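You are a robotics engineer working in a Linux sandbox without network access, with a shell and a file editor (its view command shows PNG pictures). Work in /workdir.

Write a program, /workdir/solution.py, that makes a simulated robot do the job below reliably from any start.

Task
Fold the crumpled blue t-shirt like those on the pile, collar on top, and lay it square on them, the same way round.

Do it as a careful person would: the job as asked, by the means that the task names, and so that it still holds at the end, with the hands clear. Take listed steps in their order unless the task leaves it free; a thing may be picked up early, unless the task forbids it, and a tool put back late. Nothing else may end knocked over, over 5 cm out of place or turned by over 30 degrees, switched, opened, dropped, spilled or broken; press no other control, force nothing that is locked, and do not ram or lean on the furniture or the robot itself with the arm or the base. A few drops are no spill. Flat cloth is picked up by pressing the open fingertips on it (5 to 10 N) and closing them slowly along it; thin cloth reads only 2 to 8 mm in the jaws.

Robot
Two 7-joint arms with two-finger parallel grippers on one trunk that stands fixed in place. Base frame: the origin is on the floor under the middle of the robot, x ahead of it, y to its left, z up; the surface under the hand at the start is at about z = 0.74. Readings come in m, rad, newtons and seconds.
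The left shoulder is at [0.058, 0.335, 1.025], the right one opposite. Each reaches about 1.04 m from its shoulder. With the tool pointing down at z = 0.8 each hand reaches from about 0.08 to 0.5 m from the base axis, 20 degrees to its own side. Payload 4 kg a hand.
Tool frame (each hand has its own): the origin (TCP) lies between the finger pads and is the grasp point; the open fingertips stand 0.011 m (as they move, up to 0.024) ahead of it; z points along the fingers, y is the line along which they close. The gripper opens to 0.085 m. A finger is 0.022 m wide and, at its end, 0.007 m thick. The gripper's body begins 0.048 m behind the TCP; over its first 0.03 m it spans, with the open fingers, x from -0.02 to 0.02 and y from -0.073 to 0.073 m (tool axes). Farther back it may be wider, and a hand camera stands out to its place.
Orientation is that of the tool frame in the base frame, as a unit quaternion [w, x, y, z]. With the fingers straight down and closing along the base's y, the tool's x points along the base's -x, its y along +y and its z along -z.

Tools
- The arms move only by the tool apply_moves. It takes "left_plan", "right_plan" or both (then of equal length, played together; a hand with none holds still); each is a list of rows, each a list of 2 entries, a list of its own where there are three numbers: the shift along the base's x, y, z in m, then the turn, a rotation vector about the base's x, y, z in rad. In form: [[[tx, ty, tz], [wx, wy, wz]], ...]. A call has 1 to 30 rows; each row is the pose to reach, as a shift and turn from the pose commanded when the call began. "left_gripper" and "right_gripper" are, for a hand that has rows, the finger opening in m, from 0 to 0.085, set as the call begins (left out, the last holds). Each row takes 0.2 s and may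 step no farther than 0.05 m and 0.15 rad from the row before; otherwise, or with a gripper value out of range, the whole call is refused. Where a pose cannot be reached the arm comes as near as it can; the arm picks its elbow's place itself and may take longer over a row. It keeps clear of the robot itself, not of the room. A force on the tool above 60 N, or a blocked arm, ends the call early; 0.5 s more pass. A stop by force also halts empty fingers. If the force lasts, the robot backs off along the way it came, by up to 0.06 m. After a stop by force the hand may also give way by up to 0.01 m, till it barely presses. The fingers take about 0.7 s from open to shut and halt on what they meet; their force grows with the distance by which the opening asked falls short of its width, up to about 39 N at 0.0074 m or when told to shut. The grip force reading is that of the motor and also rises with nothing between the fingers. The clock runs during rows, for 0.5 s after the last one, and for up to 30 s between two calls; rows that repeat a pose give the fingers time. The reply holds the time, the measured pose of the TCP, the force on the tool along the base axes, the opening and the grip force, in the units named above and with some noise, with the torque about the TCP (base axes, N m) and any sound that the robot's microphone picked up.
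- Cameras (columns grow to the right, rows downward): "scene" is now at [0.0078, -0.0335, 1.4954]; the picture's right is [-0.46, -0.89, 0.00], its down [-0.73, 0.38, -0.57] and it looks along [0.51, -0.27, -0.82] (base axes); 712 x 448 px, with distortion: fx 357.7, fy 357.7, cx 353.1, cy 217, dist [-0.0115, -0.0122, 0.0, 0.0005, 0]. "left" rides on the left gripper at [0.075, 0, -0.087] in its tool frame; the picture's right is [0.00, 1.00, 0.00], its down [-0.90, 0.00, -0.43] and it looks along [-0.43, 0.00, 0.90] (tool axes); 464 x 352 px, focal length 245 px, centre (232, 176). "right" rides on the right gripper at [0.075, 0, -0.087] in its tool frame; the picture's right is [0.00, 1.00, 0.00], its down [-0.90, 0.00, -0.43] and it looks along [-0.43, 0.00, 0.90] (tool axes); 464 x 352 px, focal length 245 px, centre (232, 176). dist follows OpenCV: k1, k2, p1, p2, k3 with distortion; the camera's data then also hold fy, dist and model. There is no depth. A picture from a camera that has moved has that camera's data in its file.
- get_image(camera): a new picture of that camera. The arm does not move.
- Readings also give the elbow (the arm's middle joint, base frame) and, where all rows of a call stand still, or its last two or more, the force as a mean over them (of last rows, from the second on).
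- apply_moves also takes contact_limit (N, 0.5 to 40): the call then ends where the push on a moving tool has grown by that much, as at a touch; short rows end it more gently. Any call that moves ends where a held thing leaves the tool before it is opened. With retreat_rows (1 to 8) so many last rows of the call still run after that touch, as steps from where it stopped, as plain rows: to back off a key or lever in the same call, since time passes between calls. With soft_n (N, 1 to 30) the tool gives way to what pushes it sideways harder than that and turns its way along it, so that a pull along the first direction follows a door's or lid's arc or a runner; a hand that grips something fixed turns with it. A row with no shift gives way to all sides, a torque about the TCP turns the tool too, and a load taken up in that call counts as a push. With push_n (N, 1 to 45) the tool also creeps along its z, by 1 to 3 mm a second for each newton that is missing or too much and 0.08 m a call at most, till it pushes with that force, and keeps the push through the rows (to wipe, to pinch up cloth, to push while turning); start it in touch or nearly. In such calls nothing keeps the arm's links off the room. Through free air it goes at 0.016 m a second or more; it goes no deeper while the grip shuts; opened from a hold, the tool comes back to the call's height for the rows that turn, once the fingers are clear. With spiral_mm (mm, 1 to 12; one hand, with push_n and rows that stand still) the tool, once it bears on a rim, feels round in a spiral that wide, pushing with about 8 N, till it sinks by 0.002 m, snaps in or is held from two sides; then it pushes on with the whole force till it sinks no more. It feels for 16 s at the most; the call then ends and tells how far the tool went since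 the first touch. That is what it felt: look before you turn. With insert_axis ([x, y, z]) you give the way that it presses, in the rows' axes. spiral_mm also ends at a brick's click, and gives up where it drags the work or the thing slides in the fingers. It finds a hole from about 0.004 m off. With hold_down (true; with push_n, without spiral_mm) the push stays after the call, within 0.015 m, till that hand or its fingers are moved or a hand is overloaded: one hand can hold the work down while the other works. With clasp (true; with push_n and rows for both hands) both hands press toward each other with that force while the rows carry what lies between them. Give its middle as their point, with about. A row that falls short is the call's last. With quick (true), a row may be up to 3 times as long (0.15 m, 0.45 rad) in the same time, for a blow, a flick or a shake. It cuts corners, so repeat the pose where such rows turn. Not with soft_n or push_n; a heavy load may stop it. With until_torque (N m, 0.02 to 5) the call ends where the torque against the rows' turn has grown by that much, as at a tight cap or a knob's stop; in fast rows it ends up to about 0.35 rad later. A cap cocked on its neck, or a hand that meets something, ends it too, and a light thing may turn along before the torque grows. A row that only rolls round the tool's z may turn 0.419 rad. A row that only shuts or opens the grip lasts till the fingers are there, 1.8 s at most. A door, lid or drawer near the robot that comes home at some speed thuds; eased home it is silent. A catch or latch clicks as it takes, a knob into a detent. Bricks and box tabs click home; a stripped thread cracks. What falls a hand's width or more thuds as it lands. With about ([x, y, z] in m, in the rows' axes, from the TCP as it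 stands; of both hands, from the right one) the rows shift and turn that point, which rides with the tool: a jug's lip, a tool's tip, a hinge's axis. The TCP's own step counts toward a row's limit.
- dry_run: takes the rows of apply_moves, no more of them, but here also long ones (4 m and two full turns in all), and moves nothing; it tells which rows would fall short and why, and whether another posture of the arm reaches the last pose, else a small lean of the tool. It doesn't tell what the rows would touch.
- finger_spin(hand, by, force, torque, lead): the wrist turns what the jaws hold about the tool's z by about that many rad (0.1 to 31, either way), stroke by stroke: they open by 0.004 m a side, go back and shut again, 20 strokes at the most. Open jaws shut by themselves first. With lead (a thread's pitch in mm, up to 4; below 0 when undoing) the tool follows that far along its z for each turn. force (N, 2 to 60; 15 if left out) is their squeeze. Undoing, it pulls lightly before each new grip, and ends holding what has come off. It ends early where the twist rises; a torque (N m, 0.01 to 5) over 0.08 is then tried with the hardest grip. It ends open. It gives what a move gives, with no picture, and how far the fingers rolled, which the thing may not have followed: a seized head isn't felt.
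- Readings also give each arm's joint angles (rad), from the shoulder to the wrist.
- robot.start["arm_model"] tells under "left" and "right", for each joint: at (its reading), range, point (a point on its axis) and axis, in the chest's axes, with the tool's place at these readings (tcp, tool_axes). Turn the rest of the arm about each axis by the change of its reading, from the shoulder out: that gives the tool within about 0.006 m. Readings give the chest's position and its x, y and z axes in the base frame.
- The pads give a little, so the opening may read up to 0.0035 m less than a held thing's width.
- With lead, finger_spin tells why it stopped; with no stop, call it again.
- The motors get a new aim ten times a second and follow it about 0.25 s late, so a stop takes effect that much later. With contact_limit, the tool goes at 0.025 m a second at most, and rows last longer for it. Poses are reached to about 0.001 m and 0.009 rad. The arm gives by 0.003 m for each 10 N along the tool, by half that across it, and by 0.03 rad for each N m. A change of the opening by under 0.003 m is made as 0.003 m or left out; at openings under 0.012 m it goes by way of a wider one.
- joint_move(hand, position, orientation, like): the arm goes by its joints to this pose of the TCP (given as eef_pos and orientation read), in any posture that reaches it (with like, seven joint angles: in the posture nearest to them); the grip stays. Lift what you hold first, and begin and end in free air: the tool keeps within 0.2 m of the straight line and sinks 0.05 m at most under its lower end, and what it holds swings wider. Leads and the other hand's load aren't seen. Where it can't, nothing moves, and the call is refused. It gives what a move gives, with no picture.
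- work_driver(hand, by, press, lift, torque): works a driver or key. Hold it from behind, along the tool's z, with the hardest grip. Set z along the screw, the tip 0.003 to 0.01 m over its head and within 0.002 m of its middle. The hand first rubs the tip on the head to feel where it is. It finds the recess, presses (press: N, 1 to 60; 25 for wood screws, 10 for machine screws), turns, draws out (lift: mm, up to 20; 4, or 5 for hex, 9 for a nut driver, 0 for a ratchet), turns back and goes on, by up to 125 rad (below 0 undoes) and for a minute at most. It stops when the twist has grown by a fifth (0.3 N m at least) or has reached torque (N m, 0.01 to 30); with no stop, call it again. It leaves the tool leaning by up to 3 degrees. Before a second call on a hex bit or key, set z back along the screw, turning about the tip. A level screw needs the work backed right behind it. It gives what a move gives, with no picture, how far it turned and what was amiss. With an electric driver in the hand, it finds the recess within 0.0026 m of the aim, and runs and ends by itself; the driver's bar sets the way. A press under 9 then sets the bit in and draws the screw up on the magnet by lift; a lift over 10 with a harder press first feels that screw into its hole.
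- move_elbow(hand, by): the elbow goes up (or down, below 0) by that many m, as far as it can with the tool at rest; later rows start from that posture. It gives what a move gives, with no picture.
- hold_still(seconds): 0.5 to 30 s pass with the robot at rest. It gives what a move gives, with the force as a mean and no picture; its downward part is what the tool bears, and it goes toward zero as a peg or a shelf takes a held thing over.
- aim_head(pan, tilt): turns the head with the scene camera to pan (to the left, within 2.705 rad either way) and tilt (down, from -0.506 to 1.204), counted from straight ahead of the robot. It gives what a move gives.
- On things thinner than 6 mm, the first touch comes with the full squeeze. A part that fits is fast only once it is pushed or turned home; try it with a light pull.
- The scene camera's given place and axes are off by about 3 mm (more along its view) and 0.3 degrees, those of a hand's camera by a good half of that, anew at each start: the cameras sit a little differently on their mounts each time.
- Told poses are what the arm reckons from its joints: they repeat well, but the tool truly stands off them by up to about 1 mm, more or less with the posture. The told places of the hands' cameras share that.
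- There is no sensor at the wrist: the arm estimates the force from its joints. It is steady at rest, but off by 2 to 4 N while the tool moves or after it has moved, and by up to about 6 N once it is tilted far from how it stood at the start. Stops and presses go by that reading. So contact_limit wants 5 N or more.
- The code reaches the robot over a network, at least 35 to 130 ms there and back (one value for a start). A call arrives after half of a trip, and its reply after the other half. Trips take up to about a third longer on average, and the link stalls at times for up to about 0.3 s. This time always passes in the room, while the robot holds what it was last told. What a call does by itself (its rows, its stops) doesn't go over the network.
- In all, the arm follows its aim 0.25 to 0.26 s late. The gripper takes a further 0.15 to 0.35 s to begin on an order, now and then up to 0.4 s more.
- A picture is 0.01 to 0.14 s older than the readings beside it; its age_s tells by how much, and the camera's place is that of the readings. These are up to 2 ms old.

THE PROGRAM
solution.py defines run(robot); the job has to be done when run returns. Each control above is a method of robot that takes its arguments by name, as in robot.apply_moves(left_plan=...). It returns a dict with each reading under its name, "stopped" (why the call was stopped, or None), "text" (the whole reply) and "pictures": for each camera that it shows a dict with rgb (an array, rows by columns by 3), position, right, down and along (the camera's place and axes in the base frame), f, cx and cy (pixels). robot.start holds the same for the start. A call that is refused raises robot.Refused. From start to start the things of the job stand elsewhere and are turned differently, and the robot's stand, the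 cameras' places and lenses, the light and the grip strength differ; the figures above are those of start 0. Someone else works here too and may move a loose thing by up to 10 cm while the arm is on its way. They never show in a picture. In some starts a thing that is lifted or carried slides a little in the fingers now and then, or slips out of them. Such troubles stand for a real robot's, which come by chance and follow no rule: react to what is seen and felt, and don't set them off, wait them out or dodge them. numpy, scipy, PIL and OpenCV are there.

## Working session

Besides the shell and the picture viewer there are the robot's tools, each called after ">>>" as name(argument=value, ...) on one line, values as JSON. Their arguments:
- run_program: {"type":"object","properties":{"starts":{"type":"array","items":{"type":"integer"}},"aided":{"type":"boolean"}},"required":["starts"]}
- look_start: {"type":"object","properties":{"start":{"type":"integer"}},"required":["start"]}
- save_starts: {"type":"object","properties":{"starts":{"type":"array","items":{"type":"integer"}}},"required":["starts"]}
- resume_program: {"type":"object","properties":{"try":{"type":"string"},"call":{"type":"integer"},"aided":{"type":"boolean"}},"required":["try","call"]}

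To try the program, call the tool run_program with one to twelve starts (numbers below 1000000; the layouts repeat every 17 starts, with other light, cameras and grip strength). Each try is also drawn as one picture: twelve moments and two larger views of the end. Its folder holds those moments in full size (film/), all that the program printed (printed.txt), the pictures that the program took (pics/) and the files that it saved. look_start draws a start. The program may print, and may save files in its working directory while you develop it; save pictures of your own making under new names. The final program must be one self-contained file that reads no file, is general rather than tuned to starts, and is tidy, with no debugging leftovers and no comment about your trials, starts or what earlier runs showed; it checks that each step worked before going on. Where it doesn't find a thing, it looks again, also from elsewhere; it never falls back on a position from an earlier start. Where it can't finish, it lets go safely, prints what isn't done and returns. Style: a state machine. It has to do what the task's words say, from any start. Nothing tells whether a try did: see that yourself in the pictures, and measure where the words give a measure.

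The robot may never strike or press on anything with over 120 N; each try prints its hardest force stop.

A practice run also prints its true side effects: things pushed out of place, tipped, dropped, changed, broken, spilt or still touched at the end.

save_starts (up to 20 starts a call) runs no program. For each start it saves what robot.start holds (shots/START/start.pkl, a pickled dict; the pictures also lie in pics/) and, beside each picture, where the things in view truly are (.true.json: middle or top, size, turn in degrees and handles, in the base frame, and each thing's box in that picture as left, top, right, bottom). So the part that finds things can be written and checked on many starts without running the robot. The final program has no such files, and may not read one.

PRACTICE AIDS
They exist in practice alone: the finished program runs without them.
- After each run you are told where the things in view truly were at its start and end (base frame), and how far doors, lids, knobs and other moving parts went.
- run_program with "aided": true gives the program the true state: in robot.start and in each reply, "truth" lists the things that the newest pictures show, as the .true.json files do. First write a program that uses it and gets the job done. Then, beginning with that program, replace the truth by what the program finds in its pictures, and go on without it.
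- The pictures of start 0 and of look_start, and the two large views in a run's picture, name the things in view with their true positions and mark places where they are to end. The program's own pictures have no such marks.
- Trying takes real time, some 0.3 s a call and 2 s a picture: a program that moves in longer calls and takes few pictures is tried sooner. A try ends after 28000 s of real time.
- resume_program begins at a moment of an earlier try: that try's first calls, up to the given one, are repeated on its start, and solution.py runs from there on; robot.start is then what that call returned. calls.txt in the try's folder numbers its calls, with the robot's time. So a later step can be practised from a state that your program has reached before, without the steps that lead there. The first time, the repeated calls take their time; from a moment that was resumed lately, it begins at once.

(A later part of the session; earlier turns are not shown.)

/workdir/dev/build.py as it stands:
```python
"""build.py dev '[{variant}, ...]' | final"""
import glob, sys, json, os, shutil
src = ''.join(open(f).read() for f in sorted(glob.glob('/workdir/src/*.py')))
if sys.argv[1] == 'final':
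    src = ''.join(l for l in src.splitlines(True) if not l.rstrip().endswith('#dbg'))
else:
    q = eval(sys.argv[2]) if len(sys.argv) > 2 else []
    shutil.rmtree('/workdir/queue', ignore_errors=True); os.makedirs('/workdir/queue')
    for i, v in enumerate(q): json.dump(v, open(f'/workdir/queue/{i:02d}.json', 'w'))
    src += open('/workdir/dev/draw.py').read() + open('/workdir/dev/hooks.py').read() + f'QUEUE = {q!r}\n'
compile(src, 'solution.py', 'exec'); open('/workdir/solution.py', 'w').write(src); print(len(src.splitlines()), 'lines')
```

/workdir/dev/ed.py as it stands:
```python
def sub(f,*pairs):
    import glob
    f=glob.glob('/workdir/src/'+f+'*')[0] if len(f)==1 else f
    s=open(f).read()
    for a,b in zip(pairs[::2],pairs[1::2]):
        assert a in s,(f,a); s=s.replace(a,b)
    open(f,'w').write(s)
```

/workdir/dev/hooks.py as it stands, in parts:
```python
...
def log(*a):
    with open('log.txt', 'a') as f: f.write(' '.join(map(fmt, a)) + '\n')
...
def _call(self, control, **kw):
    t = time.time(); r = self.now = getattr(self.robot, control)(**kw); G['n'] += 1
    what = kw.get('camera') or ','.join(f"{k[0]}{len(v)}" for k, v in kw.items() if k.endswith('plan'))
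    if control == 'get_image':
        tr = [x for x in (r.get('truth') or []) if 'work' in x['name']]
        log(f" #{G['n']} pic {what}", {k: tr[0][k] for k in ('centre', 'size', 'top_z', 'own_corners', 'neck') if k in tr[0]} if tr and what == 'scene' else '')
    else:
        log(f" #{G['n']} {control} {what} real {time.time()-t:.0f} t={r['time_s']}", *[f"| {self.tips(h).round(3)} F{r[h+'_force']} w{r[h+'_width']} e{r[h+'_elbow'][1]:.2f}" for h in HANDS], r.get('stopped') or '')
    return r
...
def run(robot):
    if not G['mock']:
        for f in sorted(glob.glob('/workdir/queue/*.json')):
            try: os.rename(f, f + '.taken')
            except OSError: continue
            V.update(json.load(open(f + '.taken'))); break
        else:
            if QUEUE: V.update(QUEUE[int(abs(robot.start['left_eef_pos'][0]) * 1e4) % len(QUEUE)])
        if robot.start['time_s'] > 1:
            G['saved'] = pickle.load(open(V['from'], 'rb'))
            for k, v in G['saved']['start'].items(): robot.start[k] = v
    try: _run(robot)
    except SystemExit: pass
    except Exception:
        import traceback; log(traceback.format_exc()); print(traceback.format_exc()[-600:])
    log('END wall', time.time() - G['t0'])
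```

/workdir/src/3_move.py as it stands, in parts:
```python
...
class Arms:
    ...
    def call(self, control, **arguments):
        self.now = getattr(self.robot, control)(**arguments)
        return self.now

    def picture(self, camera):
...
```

>>> run_program(starts=[0,1,2,3,4,5,6,7,8,9,10,11], aided=true)

```text
start 0: the program ran to its end; ended at 17 s after 4 calls; force stops 0; side effects: none; picture: runs/005_start0/film.png
truly, at the start (base frame, m): blue work t-shirt middle [0.508, -0.066, 0.782], its own corners (two of the hem, then the upper outer ends) [[0.439, -0.111, 0.741], [0.535, -0.095, 0.799], [0.455, -0.18, 0.741], [0.476, -0.05, 0.741]], the middle of its top edge [0.515, -0.151, 0.742], 14% lying open; folded blue t-shirt middle [0.577, -0.415, 0.769], turned -79.0 degrees; folded blue t-shirt middle [0.581, -0.414, 0.749], turned -82.0 degrees
truly, at the end (base frame, m): blue work t-shirt middle [0.508, -0.066, 0.782], its own corners (two of the hem, then the upper outer ends) [[0.439, -0.111, 0.741], [0.535, -0.095, 0.799], [0.455, -0.18, 0.741], [0.476, -0.05, 0.741]], the middle of its top edge [0.515, -0.151, 0.742], 14% lying open
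e "solution.py", line 774, in survey
    self.bench.survey()
    ~~~~~~~~~~~~~~~~~^^
  File "solution.py", line 594, in survey
    picture = self.picture()
  File "solution.py", line 581, in picture
    return camera, self.arms.silhouette(camera)
                   ~~~~~~~~~~~~~~~~~~~~^^^^^^^^
  File "solution.py", line 408, in silhouette
    joints = self.joints(hand)[0]
             ~~~~~~~~~~~^^^^^^
  File "solution.py", line 393, in joints
    angles = self.now[hand + "_joint angles"] if angles is None else angles
             ~~~~~~~~^^^^^^^^^^^^^^^^^^^^^^^^
KeyError: 'left_joint angles'

start 1: the program ran to its end; ended at 17 s after 4 calls; force stops 0; side effects: none; picture: runs/005_start1/film.png
truly, at the start (base frame, m): blue work t-shirt middle [0.431, -0.024, 0.782], its own corners (two of the hem, then the upper outer ends) [[0.358, -0.064, 0.741], [0.455, -0.055, 0.799], [0.369, -0.134, 0.741], [0.4, -0.006, 0.741]], the middle of its top edge [0.431, -0.11, 0.742], 14% lying open; folded blue t-shirt middle [0.459, -0.383, 0.769], turned -86.0 degrees; folded blue t-shirt middle [0.464, -0.387, 0.749], turned -89.0 degrees
truly, at the end (base frame, m): blue work t-shirt middle [0.431, -0.024, 0.782], its own corners (two of the hem, then the upper outer ends) [[0.358, -0.064, 0.741], [0.455, -0.055, 0.799], [0.369, -0.134, 0.741], [0.4, -0.006, 0.741]], the middle of its top edge [0.431, -0.11, 0.742], 14% lying open
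e "solution.py", line 774, in survey
    self.bench.survey()
    ~~~~~~~~~~~~~~~~~^^
  File "solution.py", line 594, in survey
    picture = self.picture()
  File "solution.py", line 581, in picture
    return camera, self.arms.silhouette(camera)
                   ~~~~~~~~~~~~~~~~~~~~^^^^^^^^
  File "solution.py", line 408, in silhouette
    joints = self.joints(hand)[0]
             ~~~~~~~~~~~^^^^^^
  File "solution.py", line 393, in joints
    angles = self.now[hand + "_joint angles"] if angles is None else angles
             ~~~~~~~~^^^^^^^^^^^^^^^^^^^^^^^^
KeyError: 'left_joint angles'

start 2: the program ran to its end; ended at 17 s after 4 calls; force stops 0; side effects: none; picture: runs/005_start2/film.png
truly, at the start (base frame, m): blue work t-shirt middle [0.401, 0.097, 0.782], its own corners (two of the hem, then the upper outer ends) [[0.319, 0.085, 0.741], [0.414, 0.06, 0.799], [0.306, 0.015, 0.741], [0.378, 0.125, 0.741]], the middle of its top edge [0.372, 0.017, 0.742], 14% lying open; folded blue t-shirt middle [0.448, -0.233, 0.769], turned -100.0 degrees; folded blue t-shirt middle [0.451, -0.242, 0.749], turned -103.0 degrees
truly, at the end (base frame, m): blue work t-shirt middle [0.401, 0.097, 0.782], its own corners (two of the hem, then the upper outer ends) [[0.319, 0.085, 0.741], [0.414, 0.06, 0.799], [0.306, 0.015, 0.741], [0.378, 0.125, 0.741]], the middle of its top edge [0.372, 0.017, 0.742], 14% lying open
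e "solution.py", line 774, in survey
    self.bench.survey()
    ~~~~~~~~~~~~~~~~~^^
  File "solution.py", line 594, in survey
    picture = self.picture()
  File "solution.py", line 581, in picture
    return camera, self.arms.silhouette(camera)
                   ~~~~~~~~~~~~~~~~~~~~^^^^^^^^
  File "solution.py", line 408, in silhouette
    joints = self.joints(hand)[0]
             ~~~~~~~~~~~^^^^^^
  File "solution.py", line 393, in joints
    angles = self.now[hand + "_joint angles"] if angles is None else angles
             ~~~~~~~~^^^^^^^^^^^^^^^^^^^^^^^^
KeyError: 'left_joint angles'

start 3: the program ran to its end; ended at 17 s after 4 calls; force stops 0; side effects: none; picture: runs/005_start3/film.png
truly, at the start (base frame, m): blue work t-shirt middle [0.56, -0.129, 0.782], its own corners (two of the hem, then the upper outer ends) [[0.512, -0.197, 0.741], [0.596, -0.146, 0.799], [0.553, -0.255, 0.741], [0.525, -0.127, 0.741]], the middle of its top edge [0.598, -0.206, 0.742], 14% lying open; folded blue t-shirt middle [0.731, -0.449, 0.769], turned -93.0 degrees; folded blue t-shirt middle [0.736, -0.461, 0.749], turned -96.0 degrees
truly, at the end (base frame, m): blue work t-shirt middle [0.56, -0.129, 0.782], its own corners (two of the hem, then the upper outer ends) [[0.512, -0.197, 0.741], [0.596, -0.146, 0.799], [0.553, -0.255, 0.741], [0.525, -0.127, 0.741]], the middle of its top edge [0.598, -0.206, 0.742], 14% lying open
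e "solution.py", line 774, in survey
    self.bench.survey()
    ~~~~~~~~~~~~~~~~~^^
  File "solution.py", line 594, in survey
    picture = self.picture()
  File "solution.py", line 581, in picture
    return camera, self.arms.silhouette(camera)
                   ~~~~~~~~~~~~~~~~~~~~^^^^^^^^
  File "solution.py", line 408, in silhouette
    joints = self.joints(hand)[0]
             ~~~~~~~~~~~^^^^^^
  File "solution.py", line 393, in joints
    angles = self.now[hand + "_joint angles"] if angles is None else angles
             ~~~~~~~~^^^^^^^^^^^^^^^^^^^^^^^^
KeyError: 'left_joint angles'

start 4: the program ran to its end; ended at 16 s after 4 calls; force stops 0; side effects: none; picture: runs/005_start4/film.png
truly, at the start (base frame, m): blue work t-shirt middle [0.536, -0.216, 0.782], its own corners (two of the hem, then the upper outer ends) [[0.472, -0.269, 0.741], [0.566, -0.243, 0.799], [0.496, -0.335, 0.741], [0.503, -0.205, 0.741]], the middle of its top edge [0.552, -0.301, 0.742], 14% lying open; folded blue t-shirt middle [0.616, -0.595, 0.769], turned -84.0 degrees; folded blue t-shirt middle [0.621, -0.597, 0.749], turned -87.0 degrees
truly, at the end (base frame, m): blue work t-shirt middle [0.536, -0.216, 0.782], its own corners (two of the hem, then the upper outer ends) [[0.472, -0.269, 0.741], [0.566, -0.243, 0.799], [0.496, -0.335, 0.741], [0.503, -0.205, 0.741]], the middle of its top edge [0.552, -0.301, 0.742], 14% lying open
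e "solution.py", line 774, in survey
    self.bench.survey()
    ~~~~~~~~~~~~~~~~~^^
  File "solution.py", line 594, in survey
    picture = self.picture()
  File "solution.py", line 581, in picture
    return camera, self.arms.silhouette(camera)
                   ~~~~~~~~~~~~~~~~~~~~^^^^^^^^
  File "solution.py", line 408, in silhouette
    joints = self.joints(hand)[0]
             ~~~~~~~~~~~^^^^^^
  File "solution.py", line 393, in joints
    angles = self.now[hand + "_joint angles"] if angles is None else angles
             ~~~~~~~~^^^^^^^^^^^^^^^^^^^^^^^^
KeyError: 'left_joint angles'

start 5: the program ran to its end; ended at 17 s after 4 calls; force stops 0; side effects: none; picture: runs/005_start5/film.png
truly, at the start (base frame, m): blue work t-shirt middle [0.458, -0.447, 0.782], its own corners (two of the hem, then the upper outer ends) [[0.375, -0.456, 0.741], [0.469, -0.485, 0.799], [0.359, -0.525, 0.741], [0.436, -0.419, 0.741]], the middle of its top edge [0.425, -0.526, 0.742], 14% lying open; folded blue t-shirt middle [0.494, -0.84, 0.769], turned -88.0 degrees; folded blue t-shirt middle [0.5, -0.847, 0.749], turned -91.0 degrees
truly, at the end (base frame, m): blue work t-shirt middle [0.458, -0.447, 0.782], its own corners (two of the hem, then the upper outer ends) [[0.375, -0.456, 0.741], [0.469, -0.485, 0.799], [0.359, -0.525, 0.741], [0.436, -0.419, 0.741]], the middle of its top edge [0.425, -0.526, 0.742], 14% lying open
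e "solution.py", line 774, in survey
    self.bench.survey()
    ~~~~~~~~~~~~~~~~~^^
  File "solution.py", line 594, in survey
    picture = self.picture()
  File "solution.py", line 581, in picture
    return camera, self.arms.silhouette(camera)
                   ~~~~~~~~~~~~~~~~~~~~^^^^^^^^
  File "solution.py", line 408, in silhouette
    joints = self.joints(hand)[0]
             ~~~~~~~~~~~^^^^^^
  File "solution.py", line 393, in joints
    angles = self.now[hand + "_joint angles"] if angles is None else angles
             ~~~~~~~~^^^^^^^^^^^^^^^^^^^^^^^^
KeyError: 'left_joint angles'

start 6: the program ran to its end; ended at 18 s after 4 calls; force stops 0; side effects: none; picture: runs/005_start6/film.png
truly, at the start (base frame, m): blue work t-shirt middle [0.393, 0.118, 0.782], its own corners (two of the hem, then the upper outer ends) [[0.314, 0.094, 0.741], [0.41, 0.082, 0.799], [0.31, 0.024, 0.741], [0.367, 0.141, 0.741]], the middle of its top edge [0.375, 0.034, 0.742], 14% lying open; folded blue t-shirt middle [0.495, -0.314, 0.769], turned -91.0 degrees; folded blue t-shirt middle [0.5, -0.324, 0.749], turned -93.0 degrees
truly, at the end (base frame, m): blue work t-shirt middle [0.393, 0.118, 0.782], its own corners (two of the hem, then the upper outer ends) [[0.314, 0.094, 0.741], [0.41, 0.082, 0.799], [0.31, 0.024, 0.741], [0.367, 0.141, 0.741]], the middle of its top edge [0.375, 0.034, 0.742], 14% lying open
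e "solution.py", line 774, in survey
    self.bench.survey()
    ~~~~~~~~~~~~~~~~~^^
  File "solution.py", line 594, in survey
    picture = self.picture()
  File "solution.py", line 581, in picture
    return camera, self.arms.silhouette(camera)
                   ~~~~~~~~~~~~~~~~~~~~^^^^^^^^
  File "solution.py", line 408, in silhouette
    joints = self.joints(hand)[0]
             ~~~~~~~~~~~^^^^^^
  File "solution.py", line 393, in joints
    angles = self.now[hand + "_joint angles"] if angles is None else angles
             ~~~~~~~~^^^^^^^^^^^^^^^^^^^^^^^^
KeyError: 'left_joint angles'

start 7: the program ran to its end; ended at 17 s after 4 calls; force stops 0; side effects: none; picture: runs/005_start7/film.png
truly, at the start (base frame, m): blue work t-shirt middle [0.561, -0.313, 0.782], its own corners (two of the hem, then the upper outer ends) [[0.494, -0.362, 0.741], [0.589, -0.34, 0.799], [0.514, -0.43, 0.741], [0.528, -0.299, 0.741]], the middle of its top edge [0.572, -0.398, 0.742], 14% lying open; folded blue t-shirt middle [0.606, -0.66, 0.769], turned -91.0 degrees; folded blue t-shirt middle [0.612, -0.67, 0.749], turned -94.0 degrees
truly, at the end (base frame, m): blue work t-shirt middle [0.561, -0.313, 0.782], its own corners (two of the hem, then the upper outer ends) [[0.494, -0.362, 0.741], [0.589, -0.34, 0.799], [0.514, -0.43, 0.741], [0.528, -0.299, 0.741]], the middle of its top edge [0.572, -0.398, 0.742], 14% lying open
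e "solution.py", line 774, in survey
    self.bench.survey()
    ~~~~~~~~~~~~~~~~~^^
  File "solution.py", line 594, in survey
    picture = self.picture()
  File "solution.py", line 581, in picture
    return camera, self.arms.silhouette(camera)
                   ~~~~~~~~~~~~~~~~~~~~^^^^^^^^
  File "solution.py", line 408, in silhouette
    joints = self.joints(hand)[0]
             ~~~~~~~~~~~^^^^^^
  File "solution.py", line 393, in joints
    angles = self.now[hand + "_joint angles"] if angles is None else angles
             ~~~~~~~~^^^^^^^^^^^^^^^^^^^^^^^^
KeyError: 'left_joint angles'

start 8: the program ran to its end; ended at 17 s after 4 calls; force stops 0; side effects: none; picture: runs/005_start8/film.png
truly, at the start (base frame, m): blue work t-shirt middle [0.493, -0.332, 0.782], its own corners (two of the hem, then the upper outer ends) [[0.416, -0.364, 0.741], [0.514, -0.366, 0.799], [0.421, -0.435, 0.741], [0.464, -0.312, 0.741]], the middle of its top edge [0.484, -0.418, 0.742], 14% lying open
truly, at the end (base frame, m): blue work t-shirt middle [0.493, -0.332, 0.782], its own corners (two of the hem, then the upper outer ends) [[0.416, -0.364, 0.741], [0.514, -0.366, 0.799], [0.421, -0.435, 0.741], [0.464, -0.312, 0.741]], the middle of its top edge [0.484, -0.418, 0.742], 14% lying open
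e "solution.py", line 774, in survey
    self.bench.survey()
    ~~~~~~~~~~~~~~~~~^^
  File "solution.py", line 594, in survey
    picture = self.picture()
  File "solution.py", line 581, in picture
    return camera, self.arms.silhouette(camera)
                   ~~~~~~~~~~~~~~~~~~~~^^^^^^^^
  File "solution.py", line 408, in silhouette
    joints = self.joints(hand)[0]
             ~~~~~~~~~~~^^^^^^
  File "solution.py", line 393, in joints
    angles = self.now[hand + "_joint angles"] if angles is None else angles
             ~~~~~~~~^^^^^^^^^^^^^^^^^^^^^^^^
KeyError: 'left_joint angles'

start 9: the program ran to its end; ended at 17 s after 4 calls; force stops 0; side effects: none; picture: runs/005_start9/film.png
truly, at the start (base frame, m): blue work t-shirt middle [0.372, -0.434, 0.782], its own corners (two of the hem, then the upper outer ends) [[0.307, -0.485, 0.741], [0.401, -0.461, 0.799], [0.33, -0.552, 0.741], [0.339, -0.422, 0.741]], the middle of its top edge [0.387, -0.519, 0.742], 14% lying open; folded blue t-shirt middle [0.514, -0.774, 0.769], turned -82.0 degrees; folded blue t-shirt middle [0.519, -0.773, 0.749], turned -84.0 degrees
truly, at the end (base frame, m): blue work t-shirt middle [0.372, -0.434, 0.782], its own corners (two of the hem, then the upper outer ends) [[0.307, -0.485, 0.741], [0.401, -0.461, 0.799], [0.33, -0.552, 0.741], [0.339, -0.422, 0.741]], the middle of its top edge [0.387, -0.519, 0.742], 14% lying open
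e "solution.py", line 774, in survey
    self.bench.survey()
    ~~~~~~~~~~~~~~~~~^^
  File "solution.py", line 594, in survey
    picture = self.picture()
  File "solution.py", line 581, in picture
    return camera, self.arms.silhouette(camera)
                   ~~~~~~~~~~~~~~~~~~~~^^^^^^^^
  File "solution.py", line 408, in silhouette
    joints = self.joints(hand)[0]
             ~~~~~~~~~~~^^^^^^
  File "solution.py", line 393, in joints
    angles = self.now[hand + "_joint angles"] if angles is None else angles
             ~~~~~~~~^^^^^^^^^^^^^^^^^^^^^^^^
KeyError: 'left_joint angles'

start 10: the program ran to its end; ended at 17 s after 4 calls; force stops 0; side effects: none; picture: runs/005_start10/film.png
truly, at the start (base frame, m): blue work t-shirt middle [0.584, -0.244, 0.782], its own corners (two of the hem, then the upper outer ends) [[0.518, -0.294, 0.741], [0.612, -0.271, 0.799], [0.539, -0.362, 0.741], [0.55, -0.231, 0.741]], the middle of its top edge [0.597, -0.329, 0.742], 14% lying open; folded blue t-shirt middle [0.637, -0.656, 0.769], turned -87.0 degrees; folded blue t-shirt middle [0.642, -0.661, 0.749], turned -90.0 degrees
truly, at the end (base frame, m): blue work t-shirt middle [0.584, -0.244, 0.782], its own corners (two of the hem, then the upper outer ends) [[0.518, -0.294, 0.741], [0.612, -0.271, 0.799], [0.539, -0.362, 0.741], [0.55, -0.231, 0.741]], the middle of its top edge [0.597, -0.329, 0.742], 14% lying open
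e "solution.py", line 774, in survey
    self.bench.survey()
    ~~~~~~~~~~~~~~~~~^^
  File "solution.py", line 594, in survey
    picture = self.picture()
  File "solution.py", line 581, in picture
    return camera, self.arms.silhouette(camera)
                   ~~~~~~~~~~~~~~~~~~~~^^^^^^^^
  File "solution.py", line 408, in silhouette
    joints = self.joints(hand)[0]
             ~~~~~~~~~~~^^^^^^
  File "solution.py", line 393, in joints
    angles = self.now[hand + "_joint angles"] if angles is None else angles
             ~~~~~~~~^^^^^^^^^^^^^^^^^^^^^^^^
KeyError: 'left_joint angles'

start 11: the program ran to its end; ended at 16 s after 4 calls; force stops 0; side effects: none; picture: runs/005_start11/film.png
truly, at the start (base frame, m): blue work t-shirt middle [0.425, -0.253, 0.782], its own corners (two of the hem, then the upper outer ends) [[0.358, -0.302, 0.741], [0.453, -0.28, 0.799], [0.378, -0.369, 0.741], [0.392, -0.239, 0.741]], the middle of its top edge [0.436, -0.338, 0.742], 14% lying open; folded blue t-shirt middle [0.571, -0.662, 0.769], turned -89.0 degrees; folded blue t-shirt middle [0.577, -0.669, 0.749], turned -91.0 degrees
truly, at the end (base frame, m): blue work t-shirt middle [0.425, -0.253, 0.782], its own corners (two of the hem, then the upper outer ends) [[0.358, -0.302, 0.741], [0.453, -0.28, 0.799], [0.378, -0.369, 0.741], [0.392, -0.239, 0.741]], the middle of its top edge [0.436, -0.338, 0.742], 14% lying open
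e "solution.py", line 774, in survey
    self.bench.survey()
    ~~~~~~~~~~~~~~~~~^^
  File "solution.py", line 594, in survey
    picture = self.picture()
  File "solution.py", line 581, in picture
    return camera, self.arms.silhouette(camera)
                   ~~~~~~~~~~~~~~~~~~~~^^^^^^^^
  File "solution.py", line 408, in silhouette
    joints = self.joints(hand)[0]
             ~~~~~~~~~~~^^^^^^
  File "solution.py", line 393, in joints
    angles = self.now[hand + "_joint angles"] if angles is None else angles
             ~~~~~~~~^^^^^^^^^^^^^^^^^^^^^^^^
KeyError: 'left_joint angles'
```

```bash
cd /workdir && cat runs/005_start0/log.txt | head -12 | cut -c1-300; ls runs/005_start0; grep -h "joint angles" -r runs/004_start0/*.txt | head -2 | cut -c1-200; grep -n "joint angles" dev/e3.py dev/lib0.py | cut -c1-200
cd dev && python - <<'E'
from ed import sub
sub('3', """        self.now = getattr(self.robot, control)(**arguments)
        return self.now
""", """        self.now = {**self.now, **getattr(self.robot, control)(**arguments)}
        return self.now
""")
sub('/workdir/dev/hooks.py', "r = self.now = getattr(self.robot, control)(**kw);", "raw = getattr(self.robot, control)(**kw); r = self.now = {**self.now, **raw}; (control != 'get_image' and 'left_joint angles' not in raw) and log('NO JOINTS', control);")
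sub('/workdir/dev/hooks.py', "print(traceback.format_exc()[-600:])", "print(traceback.format_exc()[-150:])")
E
cd .. ; python dev/build.py dev "[dict(stretch=s,hem=h,opening=o,ridge=r,stroke=k,bite=b,limit=3300,setbacks=1) for s,h,o,r,k,b in [(0,0,.05,85,.05,.035),(.01,1,.05,85,.05,.035),(0,2,.05,85,.05,.035),(.01,0,.04,45,.05,.03),(0,1,.04,45,.03,.03),(.01,2,.04,45,.03,.03),(-.005,0,.05,0,.05,.04),(0,1,.05,85,.03,.04),(-.005,2,.05,85,.05,.04),(0,0,.04,85,.03,.025),(.01,1,.04,85,.05,.025),(0,2,.04,0,.05,.025)]]"
```

```text
VARIANT {'stretch': 0, 'hem': 2, 'opening': 0.05, 'stroke': 0.05, 'ridge': 85, 'bite': 0.035, 'hands': 1, 'limit': 3300, 'setbacks': 1}
===== survey call 0.0 wall 0.1197
 #1 joint_move  real 7 t=8.2 | [0.558 0.329 0.62 ] F[0.5, 0.2, 2.4] w0.0852 e0.33 | [ 0.488 -0.239  0.258] F[-0.4, -1.3, 0.1] w0.0852 e-0.43 
 #2 joint_move  real 8 t=16.1 | [0.558 0.328 0.62 ] F[0.2, 0.4, 3.5] w0.0852 e0.33 | [ 0.558 -0.329  0.62 ] F[0.4, 0.0, -3.7] w0.0852 e-0.33 
 #3 aim_head  real 2 t=17.3 | [0.558 0.328 0.62 ] F[0.2, 0.3, 3.6] w0.0852 e0.33 | [ 0.558 -0.329  0.62 ] F[0.4, -0.2, -3.6] w0.0852 e-0.33 
 #4 pic scene {'centre': [0.508, -0.066, 0.782], 'top_z': 0.864, 'own_corners': [[0.439, -0.111, 0.741], [0.535, -0.095, 0.799], [0.455, -0.18, 0.741], [0.476, -0.05, 0.741]], 'neck': [0.515, -0.151, 0.742]}
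Traceback (most recent call last):
  File "solution.py", line 1206, in run
    try: _run(robot)
         ~~~~^^^^^^^
  File "solution.py", line 1124, in run
    state = state()
calls.txt
film
film.png
log.txt
pics
printed.txt
s000_survey.pkl
solution.py
left_joint angles: [-0.215, 0.735, 0.073, 1.841, -0.089, 0.572, 0.094]
right_joint angles: [-0.038, -0.15, -0.028, 1.353, -0.016, 0.997, 0.01]
dev/e3.py:65:            try: r=b.call('joint_move',hand=h,position=p.tolist(),orientation=R.as_quat(scalar_first=True).tolist(),like=q.tolist()); print(r[h+'_joint angles'])
1211 lines
```

>>> run_program(starts=[0,1,2,3,4,5,6,7,8,9,10,11], aided=true)

```text
start 0: the program ran to its end; ended at 186 s after 139 calls; force stops 0; side effects: none; picture: runs/006_start0/film.png
truly, at the start (base frame, m): blue work t-shirt middle [0.508, -0.066, 0.782], its own corners (two of the hem, then the upper outer ends) [[0.439, -0.111, 0.741], [0.535, -0.095, 0.799], [0.455, -0.18, 0.741], [0.476, -0.05, 0.741]], the middle of its top edge [0.515, -0.151, 0.742], 14% lying open; folded blue t-shirt middle [0.577, -0.415, 0.769], turned -79.0 degrees; folded blue t-shirt middle [0.581, -0.414, 0.749], turned -82.0 degrees
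truly, at the end (base frame, m): blue work t-shirt middle [0.555, 0.049, 0.789], its own corners (two of the hem, then the upper outer ends) [[0.655, 0.135, 0.742], [0.627, 0.02, 0.741], [0.554, 0.032, 0.748], [0.538, 0.038, 0.803]], the middle of its top edge [0.459, -0.014, 0.761], 14% lying open
take_lowest: could not take the lowest corner
take_lowest: stopped in row 8 (left hand): the held thing left the tool; the commanded pose is now the measured one

start 1: the program ran to its end; ended at 226 s after 144 calls; force stops 0; side effects: work shirt is still touched; picture: runs/006_start1/film.png
truly, at the start (base frame, m): blue work t-shirt middle [0.431, -0.024, 0.782], its own corners (two of the hem, then the upper outer ends) [[0.358, -0.064, 0.741], [0.455, -0.055, 0.799], [0.369, -0.134, 0.741], [0.4, -0.006, 0.741]], the middle of its top edge [0.431, -0.11, 0.742], 14% lying open; folded blue t-shirt middle [0.459, -0.383, 0.769], turned -86.0 degrees; folded blue t-shirt middle [0.464, -0.387, 0.749], turned -89.0 degrees
truly, at the end (base frame, m): blue work t-shirt middle [0.554, 0.072, 1.239], its own corners (two of the hem, then the upper outer ends) [[0.569, -0.001, 1.017], [0.543, 0.001, 1.357], [0.57, 0.109, 0.987], [0.494, 0.033, 1.349]], the middle of its top edge [0.516, 0.128, 1.163], 8% lying open

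start 2: the program ran to its end; ended at 225 s after 149 calls; force stops 0; side effects: none; picture: runs/006_start2/film.png
truly, at the start (base frame, m): blue work t-shirt middle [0.401, 0.097, 0.782], its own corners (two of the hem, then the upper outer ends) [[0.319, 0.085, 0.741], [0.414, 0.06, 0.799], [0.306, 0.015, 0.741], [0.378, 0.125, 0.741]], the middle of its top edge [0.372, 0.017, 0.742], 14% lying open; folded blue t-shirt middle [0.448, -0.233, 0.769], turned -100.0 degrees; folded blue t-shirt middle [0.451, -0.242, 0.749], turned -103.0 degrees
truly, at the end (base frame, m): blue work t-shirt middle [0.685, 0.314, 0.752], its own corners (two of the hem, then the upper outer ends) [[0.742, 0.64, 0.744], [0.667, 0.569, 0.741], [0.788, 0.026, 0.762], [0.384, 0.3, 0.743]], the middle of its top edge [0.652, 0.037, 0.742], 52% lying open
take_near_side: the shirt does not lie open

start 3: the program ran to its end; ended at 226 s after 154 calls; force stops 0; side effects: work shirt is still touched; picture: runs/006_start3/film.png
truly, at the start (base frame, m): blue work t-shirt middle [0.56, -0.129, 0.782], its own corners (two of the hem, then the upper outer ends) [[0.512, -0.197, 0.741], [0.596, -0.146, 0.799], [0.553, -0.255, 0.741], [0.525, -0.127, 0.741]], the middle of its top edge [0.598, -0.206, 0.742], 14% lying open; folded blue t-shirt middle [0.731, -0.449, 0.769], turned -93.0 degrees; folded blue t-shirt middle [0.736, -0.461, 0.749], turned -96.0 degrees
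truly, at the end (base frame, m): blue work t-shirt middle [0.558, 0.002, 1.234], its own corners (two of the hem, then the upper outer ends) [[0.545, -0.009, 1.698], [0.481, -0.052, 1.286], [0.535, -0.043, 0.912], [0.633, -0.042, 1.158]], the middle of its top edge [0.596, 0.072, 0.988], 7% lying open; folded blue t-shirt middle [0.731, -0.449, 0.769], turned -93.0 degrees; folded blue t-shirt middle [0.736, -0.461, 0.749], turned -96.0 degrees
take_near_side: the shirt does not lie open

start 4: the program ran to its end; ended at 229 s after 160 calls; force stops 0; side effects: work shirt is still touched; picture: runs/006_start4/film.png
truly, at the start (base frame, m): blue work t-shirt middle [0.536, -0.216, 0.782], its own corners (two of the hem, then the upper outer ends) [[0.472, -0.269, 0.741], [0.566, -0.243, 0.799], [0.496, -0.335, 0.741], [0.503, -0.205, 0.741]], the middle of its top edge [0.552, -0.301, 0.742], 14% lying open; folded blue t-shirt middle [0.616, -0.595, 0.769], turned -84.0 degrees; folded blue t-shirt middle [0.621, -0.597, 0.749], turned -87.0 degrees
truly, at the end (base frame, m): blue work t-shirt middle [0.545, -0.012, 1.24], its own corners (two of the hem, then the upper outer ends) [[0.546, -0.119, 1.086], [0.488, -0.035, 1.329], [0.51, 0.01, 0.972], [0.485, -0.004, 1.29]], the middle of its top edge [0.478, 0.027, 1.102], 7% lying open; folded blue t-shirt middle [0.616, -0.595, 0.769], turned -84.0 degrees

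start 5: the program ran to its end; ended at 226 s after 154 calls; force stops 0; side effects: none; picture: runs/006_start5/film.png
truly, at the start (base frame, m): blue work t-shirt middle [0.458, -0.447, 0.782], its own corners (two of the hem, then the upper outer ends) [[0.375, -0.456, 0.741], [0.469, -0.485, 0.799], [0.359, -0.525, 0.741], [0.436, -0.419, 0.741]], the middle of its top edge [0.425, -0.526, 0.742], 14% lying open; folded blue t-shirt middle [0.494, -0.84, 0.769], turned -88.0 degrees; folded blue t-shirt middle [0.5, -0.847, 0.749], turned -91.0 degrees
truly, at the end (base frame, m): blue work t-shirt middle [0.695, -0.263, 0.755], its own corners (two of the hem, then the upper outer ends) [[0.717, 0.066, 0.755], [0.632, 0.034, 0.742], [0.606, -0.356, 0.741], [0.65, -0.419, 0.772]], the middle of its top edge [0.751, -0.433, 0.749], 38% lying open

start 6: the program ran to its end; ended at 234 s after 145 calls; force stops 0; side effects: work shirt is still touched; picture: runs/006_start6/film.png
truly, at the start (base frame, m): blue work t-shirt middle [0.393, 0.118, 0.782], its own corners (two of the hem, then the upper outer ends) [[0.314, 0.094, 0.741], [0.41, 0.082, 0.799], [0.31, 0.024, 0.741], [0.367, 0.141, 0.741]], the middle of its top edge [0.375, 0.034, 0.742], 14% lying open; folded blue t-shirt middle [0.495, -0.314, 0.769], turned -91.0 degrees; folded blue t-shirt middle [0.5, -0.324, 0.749], turned -93.0 degrees
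truly, at the end (base frame, m): blue work t-shirt middle [0.539, 0.129, 1.319], its own corners (two of the hem, then the upper outer ends) [[0.564, 0.015, 1.323], [0.547, 0.127, 1.783], [0.531, 0.137, 1.228], [0.479, 0.155, 0.986]], the middle of its top edge [0.638, 0.193, 1.086], 9% lying open
take_near_side: the shirt does not lie open

start 7: the program ran to its end; ended at 210 s after 150 calls; force stops 0; side effects: work shirt is still touched; picture: runs/006_start7/film.png
truly, at the start (base frame, m): blue work t-shirt middle [0.561, -0.313, 0.782], its own corners (two of the hem, then the upper outer ends) [[0.494, -0.362, 0.741], [0.589, -0.34, 0.799], [0.514, -0.43, 0.741], [0.528, -0.299, 0.741]], the middle of its top edge [0.572, -0.398, 0.742], 14% lying open; folded blue t-shirt middle [0.606, -0.66, 0.769], turned -91.0 degrees; folded blue t-shirt middle [0.612, -0.67, 0.749], turned -94.0 degrees
truly, at the end (base frame, m): blue work t-shirt middle [0.768, -0.127, 0.759], its own corners (two of the hem, then the upper outer ends) [[0.604, -0.037, 0.751], [0.864, 0.183, 0.901], [0.513, 0.041, 0.753], [0.837, -0.475, 0.753]], the middle of its top edge [0.62, -0.321, 0.742], 52% lying open

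start 8: the program ran to its end; ended at 237 s after 150 calls; force stops 0; side effects: none; picture: runs/006_start8/film.png
truly, at the start (base frame, m): blue work t-shirt middle [0.493, -0.332, 0.782], its own corners (two of the hem, then the upper outer ends) [[0.416, -0.364, 0.741], [0.514, -0.366, 0.799], [0.421, -0.435, 0.741], [0.464, -0.312, 0.741]], the middle of its top edge [0.484, -0.418, 0.742], 14% lying open
truly, at the end (base frame, m): blue work t-shirt middle [0.698, -0.178, 0.752], its own corners (two of the hem, then the upper outer ends) [[0.741, 0.163, 0.748], [0.562, 0.136, 0.742], [0.505, -0.291, 0.741], [0.607, -0.346, 0.746]], the middle of its top edge [0.757, -0.385, 0.756], 50% lying open
pick_up: the fingers caught no cloth

start 9: the program ran to its end; ended at 236 s after 163 calls; force stops 0; side effects: work shirt is still touched; picture: runs/006_start9/film.png
truly, at the start (base frame, m): blue work t-shirt middle [0.372, -0.434, 0.782], its own corners (two of the hem, then the upper outer ends) [[0.307, -0.485, 0.741], [0.401, -0.461, 0.799], [0.33, -0.552, 0.741], [0.339, -0.422, 0.741]], the middle of its top edge [0.387, -0.519, 0.742], 14% lying open; folded blue t-shirt middle [0.514, -0.774, 0.769], turned -82.0 degrees; folded blue t-shirt middle [0.519, -0.773, 0.749], turned -84.0 degrees
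truly, at the end (base frame, m): blue work t-shirt middle [0.693, -0.176, 0.75], its own corners (two of the hem, then the upper outer ends) [[0.714, 0.141, 0.745], [0.582, 0.153, 0.742], [0.473, -0.308, 0.749], [0.599, -0.349, 0.752]], the middle of its top edge [0.695, -0.411, 0.758], 53% lying open

start 10: the program ran to its end; ended at 217 s after 144 calls; force stops 0; side effects: none; picture: runs/006_start10/film.png
truly, at the start (base frame, m): blue work t-shirt middle [0.584, -0.244, 0.782], its own corners (two of the hem, then the upper outer ends) [[0.518, -0.294, 0.741], [0.612, -0.271, 0.799], [0.539, -0.362, 0.741], [0.55, -0.231, 0.741]], the middle of its top edge [0.597, -0.329, 0.742], 14% lying open; folded blue t-shirt middle [0.637, -0.656, 0.769], turned -87.0 degrees; folded blue t-shirt middle [0.642, -0.661, 0.749], turned -90.0 degrees
truly, at the end (base frame, m): blue work t-shirt middle [0.8, -0.13, 0.751], its own corners (two of the hem, then the upper outer ends) [[0.589, -0.072, 0.748], [0.871, 0.197, 0.741], [0.609, 0.014, 0.741], [0.912, -0.469, 0.777]], the middle of its top edge [0.731, -0.292, 0.742], 47% lying open

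start 11: the program ran to its end; ended at 219 s after 156 calls; force stops 0; side effects: work shirt is still touched; picture: runs/006_start11/film.png
truly, at the start (base frame, m): blue work t-shirt middle [0.425, -0.253, 0.782], its own corners (two of the hem, then the upper outer ends) [[0.358, -0.302, 0.741], [0.453, -0.28, 0.799], [0.378, -0.369, 0.741], [0.392, -0.239, 0.741]], the middle of its top edge [0.436, -0.338, 0.742], 14% lying open; folded blue t-shirt middle [0.571, -0.662, 0.769], turned -89.0 degrees; folded blue t-shirt middle [0.577, -0.669, 0.749], turned -91.0 degrees
truly, at the end (base frame, m): blue work t-shirt middle [0.537, -0.008, 1.36], its own corners (two of the hem, then the upper outer ends) [[0.556, -0.1, 1.105], [0.543, 0.035, 1.008], [0.496, 0.048, 1.282], [0.534, -0.017, 1.673]], the middle of its top edge [0.59, 0.022, 1.627], 8% lying open
take_lowest: could not take the lowest corner
```

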